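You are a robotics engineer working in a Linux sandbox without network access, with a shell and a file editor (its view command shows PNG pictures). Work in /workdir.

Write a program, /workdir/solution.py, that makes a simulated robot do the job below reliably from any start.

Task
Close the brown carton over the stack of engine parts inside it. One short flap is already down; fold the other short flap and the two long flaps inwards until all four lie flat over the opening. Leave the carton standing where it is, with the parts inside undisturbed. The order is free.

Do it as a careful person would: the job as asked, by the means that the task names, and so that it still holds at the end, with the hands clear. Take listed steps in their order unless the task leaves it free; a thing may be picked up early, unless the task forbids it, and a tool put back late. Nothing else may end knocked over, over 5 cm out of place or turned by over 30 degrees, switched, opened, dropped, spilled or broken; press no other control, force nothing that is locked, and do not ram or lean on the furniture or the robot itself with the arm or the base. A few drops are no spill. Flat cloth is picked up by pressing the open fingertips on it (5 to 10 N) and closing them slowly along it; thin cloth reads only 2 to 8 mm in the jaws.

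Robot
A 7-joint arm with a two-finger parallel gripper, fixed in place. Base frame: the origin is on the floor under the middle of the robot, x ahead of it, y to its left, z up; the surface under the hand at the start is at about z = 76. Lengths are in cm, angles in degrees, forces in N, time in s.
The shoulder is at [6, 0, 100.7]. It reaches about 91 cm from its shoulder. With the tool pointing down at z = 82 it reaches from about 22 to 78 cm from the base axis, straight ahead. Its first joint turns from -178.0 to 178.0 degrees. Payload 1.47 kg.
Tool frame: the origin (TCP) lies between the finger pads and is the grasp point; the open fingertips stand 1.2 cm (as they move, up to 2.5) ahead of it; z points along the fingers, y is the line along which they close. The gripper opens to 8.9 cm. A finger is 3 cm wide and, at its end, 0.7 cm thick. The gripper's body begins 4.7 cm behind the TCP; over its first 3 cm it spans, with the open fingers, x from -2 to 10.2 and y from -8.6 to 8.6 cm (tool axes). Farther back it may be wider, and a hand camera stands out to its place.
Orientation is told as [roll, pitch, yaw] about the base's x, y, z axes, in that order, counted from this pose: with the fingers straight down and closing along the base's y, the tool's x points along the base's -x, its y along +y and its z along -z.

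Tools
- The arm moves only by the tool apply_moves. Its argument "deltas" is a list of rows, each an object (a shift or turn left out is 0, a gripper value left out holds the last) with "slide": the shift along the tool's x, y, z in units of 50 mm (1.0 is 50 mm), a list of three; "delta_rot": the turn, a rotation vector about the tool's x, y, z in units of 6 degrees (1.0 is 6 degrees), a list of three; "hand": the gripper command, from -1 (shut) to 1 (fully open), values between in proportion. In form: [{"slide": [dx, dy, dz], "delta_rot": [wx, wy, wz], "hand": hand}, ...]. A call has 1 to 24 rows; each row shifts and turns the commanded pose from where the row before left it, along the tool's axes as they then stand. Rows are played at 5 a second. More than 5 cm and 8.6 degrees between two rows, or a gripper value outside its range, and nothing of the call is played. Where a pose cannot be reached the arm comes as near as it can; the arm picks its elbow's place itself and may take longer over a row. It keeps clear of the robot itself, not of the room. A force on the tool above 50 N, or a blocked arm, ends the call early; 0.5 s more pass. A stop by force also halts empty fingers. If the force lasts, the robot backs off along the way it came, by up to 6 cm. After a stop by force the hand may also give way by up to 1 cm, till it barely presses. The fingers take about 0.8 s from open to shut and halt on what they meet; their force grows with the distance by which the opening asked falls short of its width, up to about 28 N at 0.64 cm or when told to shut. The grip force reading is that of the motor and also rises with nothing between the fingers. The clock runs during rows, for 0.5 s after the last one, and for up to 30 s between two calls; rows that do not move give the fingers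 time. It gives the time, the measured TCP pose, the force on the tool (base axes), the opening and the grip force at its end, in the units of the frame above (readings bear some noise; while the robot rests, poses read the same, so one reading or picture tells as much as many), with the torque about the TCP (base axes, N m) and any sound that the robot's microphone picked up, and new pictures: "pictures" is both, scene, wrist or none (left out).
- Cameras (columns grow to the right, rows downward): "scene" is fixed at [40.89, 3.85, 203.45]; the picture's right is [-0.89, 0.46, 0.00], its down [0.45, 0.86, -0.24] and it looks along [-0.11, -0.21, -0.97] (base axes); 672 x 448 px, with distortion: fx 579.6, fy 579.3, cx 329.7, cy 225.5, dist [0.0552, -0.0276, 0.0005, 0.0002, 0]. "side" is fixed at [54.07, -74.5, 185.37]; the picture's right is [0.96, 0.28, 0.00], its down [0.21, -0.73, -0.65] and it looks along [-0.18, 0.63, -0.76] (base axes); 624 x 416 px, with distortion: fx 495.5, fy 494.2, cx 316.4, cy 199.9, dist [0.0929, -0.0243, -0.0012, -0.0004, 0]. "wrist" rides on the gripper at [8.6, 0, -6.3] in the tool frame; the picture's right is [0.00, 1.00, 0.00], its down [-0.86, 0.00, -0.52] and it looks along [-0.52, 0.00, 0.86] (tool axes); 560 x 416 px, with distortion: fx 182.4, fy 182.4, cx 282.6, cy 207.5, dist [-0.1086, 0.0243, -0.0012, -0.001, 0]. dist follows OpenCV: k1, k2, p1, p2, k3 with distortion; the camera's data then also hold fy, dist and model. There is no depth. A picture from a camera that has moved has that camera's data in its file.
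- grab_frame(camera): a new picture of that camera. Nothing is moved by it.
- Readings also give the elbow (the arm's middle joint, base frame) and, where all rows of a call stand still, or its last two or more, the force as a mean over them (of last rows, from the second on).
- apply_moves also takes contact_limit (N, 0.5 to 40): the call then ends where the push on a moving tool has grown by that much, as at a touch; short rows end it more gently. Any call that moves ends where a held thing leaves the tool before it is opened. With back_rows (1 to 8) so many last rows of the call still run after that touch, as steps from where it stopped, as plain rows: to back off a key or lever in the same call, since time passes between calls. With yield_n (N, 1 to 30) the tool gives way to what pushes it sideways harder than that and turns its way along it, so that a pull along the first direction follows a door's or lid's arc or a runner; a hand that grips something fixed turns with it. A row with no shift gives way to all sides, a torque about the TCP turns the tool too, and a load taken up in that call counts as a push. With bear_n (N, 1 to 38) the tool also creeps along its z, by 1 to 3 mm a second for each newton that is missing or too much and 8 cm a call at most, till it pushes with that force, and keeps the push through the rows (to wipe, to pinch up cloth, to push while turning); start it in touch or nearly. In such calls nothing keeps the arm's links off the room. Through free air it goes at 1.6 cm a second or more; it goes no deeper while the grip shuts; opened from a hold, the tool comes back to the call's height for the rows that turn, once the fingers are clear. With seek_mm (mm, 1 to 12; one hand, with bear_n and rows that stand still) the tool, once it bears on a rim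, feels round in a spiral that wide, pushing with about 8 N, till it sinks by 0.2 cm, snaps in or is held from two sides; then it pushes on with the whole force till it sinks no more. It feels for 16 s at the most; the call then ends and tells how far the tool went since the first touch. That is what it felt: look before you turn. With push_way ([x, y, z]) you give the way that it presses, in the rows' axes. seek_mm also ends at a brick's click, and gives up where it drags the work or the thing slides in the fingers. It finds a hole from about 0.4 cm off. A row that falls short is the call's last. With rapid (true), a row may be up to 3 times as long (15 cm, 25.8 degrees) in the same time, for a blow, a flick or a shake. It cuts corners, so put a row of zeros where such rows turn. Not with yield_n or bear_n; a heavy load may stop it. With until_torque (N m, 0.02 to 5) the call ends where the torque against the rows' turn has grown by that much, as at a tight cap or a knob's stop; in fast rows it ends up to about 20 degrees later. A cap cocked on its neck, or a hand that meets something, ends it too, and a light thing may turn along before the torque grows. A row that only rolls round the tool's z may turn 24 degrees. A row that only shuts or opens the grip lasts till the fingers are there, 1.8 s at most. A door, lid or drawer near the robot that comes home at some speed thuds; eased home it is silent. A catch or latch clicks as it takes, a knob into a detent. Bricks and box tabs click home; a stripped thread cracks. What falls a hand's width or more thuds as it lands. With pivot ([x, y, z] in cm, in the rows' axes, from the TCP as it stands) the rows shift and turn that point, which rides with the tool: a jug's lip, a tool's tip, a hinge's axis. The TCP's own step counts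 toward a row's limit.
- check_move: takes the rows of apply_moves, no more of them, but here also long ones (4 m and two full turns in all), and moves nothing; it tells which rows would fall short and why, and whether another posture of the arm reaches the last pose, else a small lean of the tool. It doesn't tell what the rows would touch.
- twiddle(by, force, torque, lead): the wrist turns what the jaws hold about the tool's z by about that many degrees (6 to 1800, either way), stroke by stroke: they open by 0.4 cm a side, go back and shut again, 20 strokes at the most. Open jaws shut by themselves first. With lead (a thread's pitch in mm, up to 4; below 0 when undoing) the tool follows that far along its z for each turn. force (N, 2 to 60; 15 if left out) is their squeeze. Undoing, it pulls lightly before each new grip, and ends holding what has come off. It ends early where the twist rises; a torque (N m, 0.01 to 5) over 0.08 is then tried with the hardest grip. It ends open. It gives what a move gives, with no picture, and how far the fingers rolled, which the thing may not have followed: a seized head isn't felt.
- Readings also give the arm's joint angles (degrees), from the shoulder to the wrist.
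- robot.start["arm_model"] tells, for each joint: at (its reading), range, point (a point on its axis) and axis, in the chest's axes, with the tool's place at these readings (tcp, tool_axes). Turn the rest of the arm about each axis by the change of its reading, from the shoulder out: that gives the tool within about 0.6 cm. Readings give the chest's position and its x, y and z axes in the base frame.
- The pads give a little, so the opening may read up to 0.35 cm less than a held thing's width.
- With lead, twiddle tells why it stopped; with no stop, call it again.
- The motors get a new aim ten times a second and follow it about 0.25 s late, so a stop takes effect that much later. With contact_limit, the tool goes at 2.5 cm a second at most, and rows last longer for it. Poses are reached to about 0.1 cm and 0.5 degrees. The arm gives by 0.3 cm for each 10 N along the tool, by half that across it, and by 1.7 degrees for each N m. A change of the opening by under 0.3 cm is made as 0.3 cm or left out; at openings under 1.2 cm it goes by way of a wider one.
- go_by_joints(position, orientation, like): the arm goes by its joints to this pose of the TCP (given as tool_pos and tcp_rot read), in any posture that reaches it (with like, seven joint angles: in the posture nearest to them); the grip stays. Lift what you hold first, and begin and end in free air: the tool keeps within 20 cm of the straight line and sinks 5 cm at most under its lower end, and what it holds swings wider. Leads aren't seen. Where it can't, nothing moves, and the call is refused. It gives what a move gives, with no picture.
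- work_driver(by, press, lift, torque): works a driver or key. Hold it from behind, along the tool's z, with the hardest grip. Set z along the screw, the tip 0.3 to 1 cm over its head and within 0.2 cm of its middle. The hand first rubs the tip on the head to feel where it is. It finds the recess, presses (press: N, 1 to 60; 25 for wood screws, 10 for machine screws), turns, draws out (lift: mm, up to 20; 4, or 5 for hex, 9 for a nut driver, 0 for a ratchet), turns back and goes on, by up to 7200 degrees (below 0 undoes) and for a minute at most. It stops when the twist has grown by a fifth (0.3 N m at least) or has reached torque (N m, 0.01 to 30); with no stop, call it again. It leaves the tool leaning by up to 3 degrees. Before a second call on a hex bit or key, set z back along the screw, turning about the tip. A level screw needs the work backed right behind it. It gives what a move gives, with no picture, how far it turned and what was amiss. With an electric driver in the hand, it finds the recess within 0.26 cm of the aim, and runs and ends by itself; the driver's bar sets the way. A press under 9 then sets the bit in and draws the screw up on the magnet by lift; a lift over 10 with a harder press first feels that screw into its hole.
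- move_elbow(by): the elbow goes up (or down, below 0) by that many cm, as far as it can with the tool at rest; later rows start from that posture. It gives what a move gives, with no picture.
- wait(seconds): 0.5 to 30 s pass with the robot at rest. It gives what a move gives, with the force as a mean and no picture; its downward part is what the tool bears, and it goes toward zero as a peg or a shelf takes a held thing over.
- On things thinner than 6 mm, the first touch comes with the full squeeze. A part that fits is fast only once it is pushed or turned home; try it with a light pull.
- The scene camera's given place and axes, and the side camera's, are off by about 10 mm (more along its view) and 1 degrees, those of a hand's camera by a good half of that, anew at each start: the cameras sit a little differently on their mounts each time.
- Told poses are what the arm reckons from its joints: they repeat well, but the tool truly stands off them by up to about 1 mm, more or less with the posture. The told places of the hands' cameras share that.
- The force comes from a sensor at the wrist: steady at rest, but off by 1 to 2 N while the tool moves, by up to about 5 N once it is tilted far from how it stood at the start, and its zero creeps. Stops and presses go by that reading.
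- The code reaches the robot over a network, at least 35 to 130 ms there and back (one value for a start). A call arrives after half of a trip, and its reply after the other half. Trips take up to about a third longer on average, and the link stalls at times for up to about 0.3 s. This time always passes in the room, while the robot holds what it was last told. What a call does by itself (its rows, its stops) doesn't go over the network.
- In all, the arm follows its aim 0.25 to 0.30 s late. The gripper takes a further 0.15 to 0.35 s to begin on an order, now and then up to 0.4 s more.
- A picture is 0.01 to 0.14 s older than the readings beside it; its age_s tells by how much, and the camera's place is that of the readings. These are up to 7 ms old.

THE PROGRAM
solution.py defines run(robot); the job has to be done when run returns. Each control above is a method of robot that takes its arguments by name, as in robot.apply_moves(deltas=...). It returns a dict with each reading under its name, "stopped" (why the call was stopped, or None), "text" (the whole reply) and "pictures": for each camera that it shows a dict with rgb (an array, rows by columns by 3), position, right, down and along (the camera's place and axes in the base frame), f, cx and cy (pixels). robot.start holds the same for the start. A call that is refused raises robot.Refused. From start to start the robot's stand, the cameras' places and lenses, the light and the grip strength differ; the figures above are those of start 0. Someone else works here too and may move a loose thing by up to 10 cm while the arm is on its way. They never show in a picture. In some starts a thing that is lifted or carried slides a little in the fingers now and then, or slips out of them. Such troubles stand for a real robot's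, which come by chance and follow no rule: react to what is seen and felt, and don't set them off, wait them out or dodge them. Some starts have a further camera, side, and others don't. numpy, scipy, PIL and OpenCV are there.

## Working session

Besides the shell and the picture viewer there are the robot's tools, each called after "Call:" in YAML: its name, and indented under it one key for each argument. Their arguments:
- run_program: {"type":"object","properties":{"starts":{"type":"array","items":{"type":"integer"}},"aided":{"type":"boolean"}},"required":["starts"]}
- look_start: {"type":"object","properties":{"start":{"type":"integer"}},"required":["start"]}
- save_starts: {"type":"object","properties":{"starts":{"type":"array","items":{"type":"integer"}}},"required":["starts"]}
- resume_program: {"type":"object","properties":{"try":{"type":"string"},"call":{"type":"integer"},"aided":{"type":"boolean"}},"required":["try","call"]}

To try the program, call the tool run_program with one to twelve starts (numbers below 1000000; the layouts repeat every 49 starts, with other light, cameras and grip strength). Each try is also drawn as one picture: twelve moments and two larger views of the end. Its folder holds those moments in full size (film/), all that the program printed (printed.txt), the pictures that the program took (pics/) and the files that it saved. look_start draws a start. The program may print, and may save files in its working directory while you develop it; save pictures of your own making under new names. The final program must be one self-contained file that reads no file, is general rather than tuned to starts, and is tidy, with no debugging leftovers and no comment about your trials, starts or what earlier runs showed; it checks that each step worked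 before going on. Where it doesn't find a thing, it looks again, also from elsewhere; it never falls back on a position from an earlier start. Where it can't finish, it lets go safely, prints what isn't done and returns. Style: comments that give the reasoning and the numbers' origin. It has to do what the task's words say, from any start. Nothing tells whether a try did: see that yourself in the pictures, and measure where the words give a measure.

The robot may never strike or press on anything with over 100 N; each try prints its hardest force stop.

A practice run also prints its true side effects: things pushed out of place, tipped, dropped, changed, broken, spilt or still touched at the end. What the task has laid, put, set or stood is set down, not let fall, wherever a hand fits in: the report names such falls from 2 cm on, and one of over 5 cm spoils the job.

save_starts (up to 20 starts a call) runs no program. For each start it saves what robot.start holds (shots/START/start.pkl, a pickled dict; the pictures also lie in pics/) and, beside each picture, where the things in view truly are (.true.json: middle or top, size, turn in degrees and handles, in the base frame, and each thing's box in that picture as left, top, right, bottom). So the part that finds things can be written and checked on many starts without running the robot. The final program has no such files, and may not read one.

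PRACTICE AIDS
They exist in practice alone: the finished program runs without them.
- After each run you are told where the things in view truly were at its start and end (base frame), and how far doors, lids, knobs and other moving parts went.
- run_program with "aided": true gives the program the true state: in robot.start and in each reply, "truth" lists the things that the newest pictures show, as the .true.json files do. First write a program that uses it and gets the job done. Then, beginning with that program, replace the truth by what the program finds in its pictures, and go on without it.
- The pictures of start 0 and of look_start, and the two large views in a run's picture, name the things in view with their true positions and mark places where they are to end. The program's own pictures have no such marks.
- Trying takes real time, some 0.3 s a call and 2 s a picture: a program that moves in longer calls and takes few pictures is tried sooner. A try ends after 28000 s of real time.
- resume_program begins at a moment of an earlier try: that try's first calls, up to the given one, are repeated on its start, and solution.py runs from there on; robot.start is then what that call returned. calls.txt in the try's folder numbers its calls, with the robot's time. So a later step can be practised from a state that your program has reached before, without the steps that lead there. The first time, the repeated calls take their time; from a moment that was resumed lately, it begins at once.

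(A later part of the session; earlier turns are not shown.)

```bash
cd /workdir; grep -E "J \[|STOP" runs/007_start2/printed.txt | cut -c1-250; ls runs/007_start2
```

```text
survey 6.4 [46.95, -19.19, 134.6] [-0.3, 29.8, 166.7] F [-0.1, 0.0, 0.6] J [-32.7, -11.6, 2.4, 75.7, 9.1, 87.3, -15.1] E [5.53, 0.62, 130.5] {'left': 110.0, 'back': 180.3, 'front': 180.3, 'right': -0.0}
near high 8.3 [28.98, -14.91, 127.08] [0.0, 0.1, 166.8] F [-0.4, -0.1, 0.1] J [-37.3, -24.7, 2.4, 88.1, 1.2, 116.5, -21.3] E [0.21, 4.69, 129.49] {'left': 110.0, 'back': 180.3, 'front': 180.3}
near_high 8.3 [28.98, -14.91, 127.08] [0.0, 0.1, 166.8] F [-0.4, -0.1, 0.1] J [-37.3, -24.7, 2.4, 88.1, 1.2, 116.5, -21.3] E [0.21, 4.69, 129.49] {'left': 110.0, 'back': 180.3, 'front': 180.3}
near_pre 10.1 [29.05, -14.94, 127.1] [0.1, 9.9, 166.6] F [-0.2, -0.1, 0.2] J [-39.0, -32.6, 1.1, 96.6, 4.8, 107.0, -22.8] E [-2.8, 7.2, 128.23] {'left': 110.0, 'back': 180.3, 'front': 180.3}
near_entry 14.7 [31.85, -15.62, 118.47] [0.1, 9.9, 166.6] F [0.0, 0.2, 0.5] J [-38.0, -37.0, 2.3, 115.6, 5.1, 92.1, -22.0] E [-4.49, 8.39, 127.29] {'left': 110.0, 'back': 180.3, 'front': 180.3, 'oil': ([59.0, -22.0, 92.2], -13.0), 'right': -0.0}
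near_up 17.4 [36.17, -16.63, 119.97] [-0.3, 5.1, 167.0] F [0.0, 0.0, 0.5] J [-37.4, -24.3, 4.8, 102.8, 4.1, 96.7, -19.2] E [0.53, 4.81, 129.6] {'left': 98.0, 'back': 180.3, 'front': 180.3, 'oil': ([59.0, -22.0, 92.2], -13.0), 'right': -0.0}
near low 24.0 [47.08, -19.18, 113.28] [0.0, -0.2, 166.9] F [-0.3, -0.2, 0.7] J [-34.7, -3.3, 9.2, 93.2, 0.5, 90.2, -12.4] E [9.39, -1.29, 130.2] {'left': 15.2, 'back': 180.5, 'front': 180.5, 'right': -0.0, 'oil': ([59.0, -22.0, 92.2], -13.0)}
STOP stopped in row 16: the force on the tool changed by as much as was asked; the commanded pose now lies on the row's line, as far along as the tool got
near press 27.8 [47.14, -19.18, 110.74] [0.0, -0.2, 166.9] F [0.0, -0.3, 0.8] J [-34.4, -4.2, 9.0, 98.5, 0.6, 85.8, -12.4] E [8.99, -0.99, 130.29] {'left': -0.0, 'back': 180.5, 'front': 180.5, 'oil': ([59.0, -22.0, 92.2], -13.0), 'right': -0.0}
near_done 29.2 [47.06, -19.19, 125.8] [0.0, -0.1, 166.9] F [0.1, 0.2, 0.1] J [-32.1, 10.1, 9.0, 54.3, -1.8, 115.8, -10.9] E [15.1, -4.71, 128.6] {'left': -0.0, 'back': 180.5, 'front': 180.5, 'right': -0.0, 'oil': ([59.0, -22.0, 92.2], -13.0)}
right high 32.5 [42.24, -45.49, 127.44] [-25.2, -0.1, 76.5] F [-0.4, -0.3, 0.8] J [-53.0, 20.1, -10.2, 46.2, 22.3, 96.1, 47.3] E [14.19, -12.5, 126.4] {'left': -0.0, 'back': 180.5, 'front': 180.5, 'right': -0.0}
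right_high 32.5 [42.24, -45.49, 127.44] [-25.2, -0.1, 76.5] F [-0.4, -0.3, 0.8] J [-53.0, 20.1, -10.2, 46.2, 22.3, 96.1, 47.3] E [14.19, -12.5, 126.4] {'left': -0.0, 'back': 180.5, 'front': 180.5, 'right': -0.0}
right_pre 35.3 [41.4, -49.4, 107.84] [-24.6, -44.7, 76.5] F [-0.4, -0.1, 0.4] J [-71.2, 45.9, -3.1, 43.4, 49.0, 110.6, 49.8] E [13.7, -23.5, 117.31] {'left': -0.0, 'back': 180.5, 'front': 180.5, 'oil': ([59.0, -22.0, 92.2], -13.0), 'right': -0.0}
right_entry 40.0 [46.64, -43.67, 102.87] [-24.9, -45.2, 76.7] F [-0.2, -0.2, 0.4] J [-62.7, 33.4, -3.6, 71.5, 48.7, 95.0, 43.3] E [15.09, -18.41, 122.29] {'left': -0.0, 'back': 180.5, 'front': 180.5, 'oil': ([59.0, -22.0, 92.2], -13.0), 'right': -0.0
right_up 49.8 [48.43, -35.61, 119.18] [-25.2, -5.2, 77.0] F [-0.1, 0.0, 0.6] J [-44.1, 2.2, -3.2, 85.0, 18.7, 74.9, 54.8] E [10.4, -4.59, 129.78] {'left': -0.0, 'back': 180.7, 'front': 98.5, 'right': -0.0, 'oil': ([59.0, -22.0, 92.2], -13.0)}
right low 56.1 [51.0, -25.4, 113.27] [-25.0, 0.1, 76.8] F [0.0, -0.1, 0.4] J [-37.0, -10.7, 4.1, 109.8, 10.5, 57.6, 66.5] E [5.99, 0.5, 130.51] {'left': -0.0, 'back': 180.8, 'front': 14.0, 'right': -0.0, 'oil': ([59.0, -22.0, 92.2], -13.0)}
STOP stopped in row 14: the force on the tool changed by as much as was asked; the commanded pose now lies on the row's line, as far along as the tool got
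right press 59.5 [51.02, -25.44, 111.09] [-25.0, 0.1, 76.8] F [0.0, 0.3, 1.4] J [-36.8, -10.7, 4.0, 113.4, 10.8, 54.1, 65.9] E [5.99, 0.5, 130.51] {'left': -0.0, 'back': 180.9, 'front': -0.0, 'right': -0.0, 'oil': ([59.0, -22.0, 92.2], -13.0)}
right_done 60.9 [51.02, -25.49, 126.0] [-24.9, 0.1, 76.8] F [0.0, -0.6, 0.3] J [-36.4, -4.1, 3.0, 81.4, 8.6, 79.2, 69.9] E [8.7, -1.6, 130.3] {'left': -0.0, 'back': 180.9, 'front': -0.0, 'right': -0.0, 'oil': ([59.0, -22.0, 92.2], -13.0)}
survey2 64.5 [47.07, -19.13, 134.8] [0.0, 30.0, 166.4] F [0.2, -0.4, 0.5] J [-27.8, -11.5, -0.9, 75.4, 7.3, 87.0, -13.7] E [5.3, 0.18, 130.51] {'left': -0.0, 'back': 180.9, 'front': -0.0, 'right': -0.0}
left high 67.9 [54.42, 6.56, 127.47] [25.1, -0.1, -103.0] F [0.2, 0.0, 0.5] J [-6.6, -8.2, 16.8, 82.7, -7.6, 82.1, -67.0] E [7.01, 1.39, 130.42] {'left': -0.0, 'back': 180.9, 'front': -0.0, 'right': -0.0}
left_high 67.9 [54.42, 6.56, 127.47] [25.1, -0.1, -103.0] F [0.2, 0.0, 0.5] J [-6.6, -8.2, 16.8, 82.7, -7.6, 82.1, -67.0] E [7.01, 1.39, 130.42] {'left': -0.0, 'back': 180.9, 'front': -0.0, 'right': -0.0}
left_pre 69.9 [55.5, 10.36, 107.72] [25.1, -44.9, -103.4] F [0.0, -0.6, 1.2] J [4.3, 9.0, 31.5, 100.0, -52.2, 90.9, -42.8] E [14.81, 3.39, 128.89] {'left': -0.0, 'back': 180.9, 'front': -0.0, 'oil': ([59.0, -22.0, 92.2], -13.0), 'right': -0.0}
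left_entry 74.4 [57.53, 2.86, 102.72] [24.8, -45.2, -103.2] F [0.0, 0.3, 0.8] J [-2.0, 6.9, 26.3, 110.3, -55.0, 77.5, -43.2] E [14.31, 2.01, 129.2] {'left': -0.0, 'back': 180.9, 'front': -0.0, 'oil': ([59.0, -22.0, 92.2], -13.0), 'right': -0.0}
left_up 83.5 [55.77, -5.19, 119.47] [25.1, -5.1, -103.3] F [0.0, 0.0, 0.4] J [-15.8, -12.5, 11.8, 101.4, -6.7, 66.9, -80.2] E [4.99, 1.39, 130.39] {'left': -0.0, 'back': 98.6, 'front': -0.0, 'right': -0.0, 'oil': ([59.0, -22.0, 92.2], -13.0)}
left low 89.8 [53.31, -15.4, 113.2] [24.9, 0.0, -103.3] F [0.0, 0.1, 0.7] J [-18.6, -15.1, -0.3, 114.5, 2.7, 55.9, -96.7] E [3.59, 0.79, 130.39] {'left': -0.0, 'back': 13.6, 'front': -0.0, 'right': -0.0, 'oil': ([59.0, -22.0, 92.2], -13.0)}
STOP stopped in row 14: the force on the tool changed by as much as was asked; the commanded pose now lies on the row's line, as far along as the tool got
left press 93.2 [53.3, -15.42, 111.08] [24.9, 0.0, -103.3] F [0.2, -0.5, 1.6] J [-18.3, -15.2, -0.5, 118.0, 2.7, 52.4, -96.8] E [3.51, 0.79, 130.39] {'left': -0.0, 'back': -0.0, 'front': -0.0, 'right': -0.0, 'oil': ([59.0, -22.0, 92.2], -13.0)}
left_done 94.6 [53.3, -15.39, 126.02] [24.8, -0.1, -103.3] F [-0.2, -0.3, 0.5] J [-17.5, -8.8, -1.4, 86.6, 2.2, 77.5, -95.7] E [6.59, -0.3, 130.51] {'left': -0.0, 'back': -0.0, 'front': -0.0, 'right': -0.0, 'oil': ([59.0, -22.0, 92.2], -13.0)}
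survey3 97.9 [47.1, -19.23, 134.72] [-0.1, 29.9, 167.1] F [-0.2, 0.1, 0.3] J [-26.7, -11.3, -2.1, 75.3, 7.6, 87.1, -14.4] E [5.39, 0.11, 130.51] {'left': -0.0, 'back': -0.0, 'front': -0.0, 'right': -0.0}
calls.txt
film
film.png
log.pkl
pics
printed.txt
solution.py
```

View /workdir/runs/007_start2/film.png

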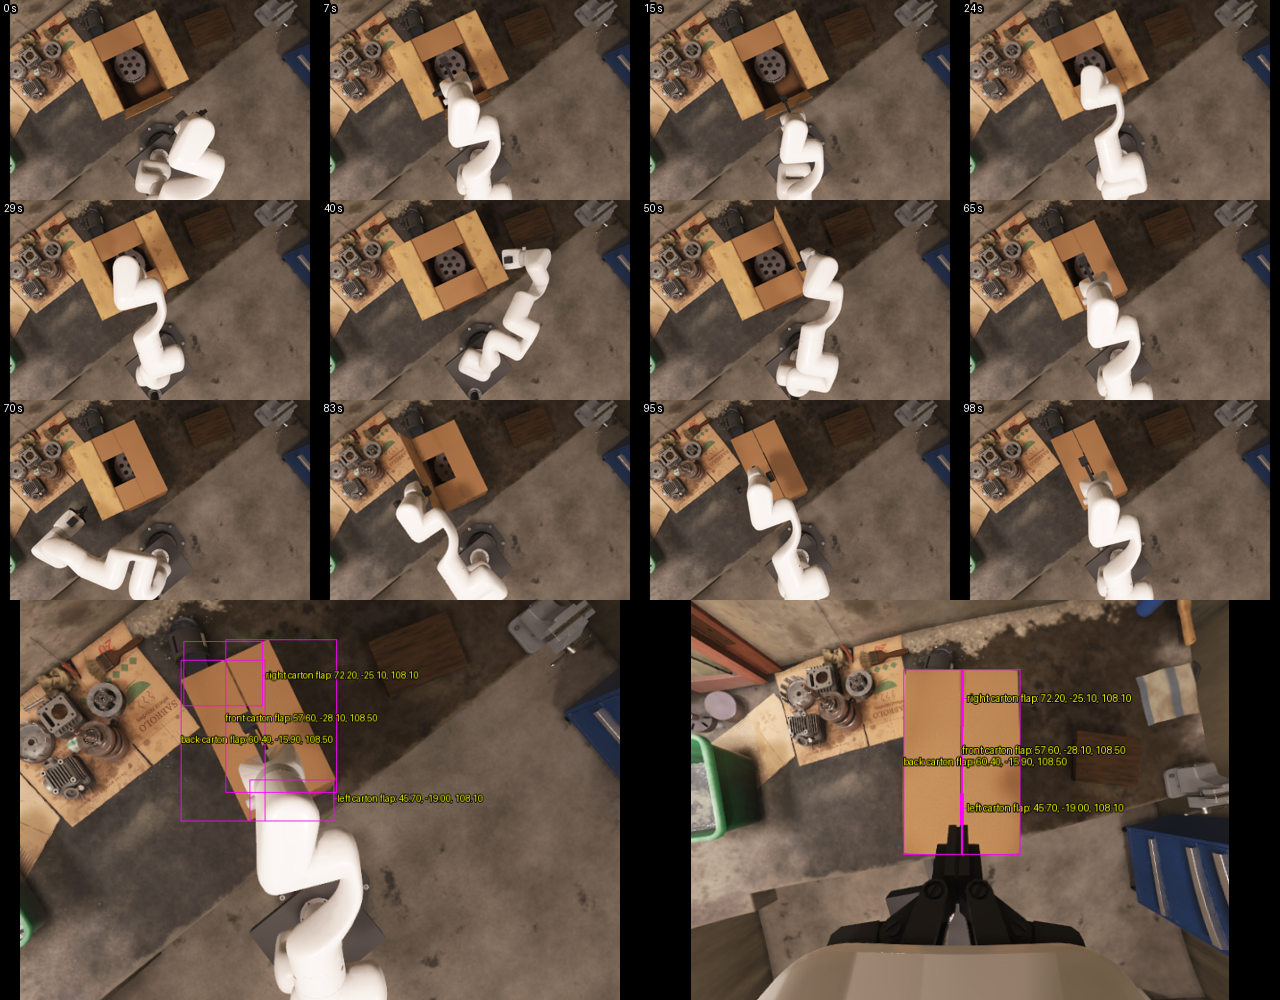

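```bash
cd /workdir; cat > dev/ml.py <<'E'
import pickle,numpy as np,cv2,sys
d=pickle.load(open(sys.argv[1]+'/log.pkl','rb')); cam=sys.argv[2]
ims=[]
for L in d['log']:
    if L['tag'].endswith('_up'): continue
    im=cv2.resize(L['pictures'][cam]['rgb'][...,::-1],(400,296),interpolation=cv2.INTER_AREA).copy()
    cv2.putText(im,L['tag'],(5,20),0,0.7,(0,255,255),2); ims.append(im)
while len(ims)%4: ims.append(ims[0]*0)
cv2.imwrite('m.png',np.vstack([np.hstack(ims[i:i+4]) for i in range(0,len(ims),4)]))
E
python3 dev/ml.py runs/007_start2 wrist
```

```text
(no output)
```

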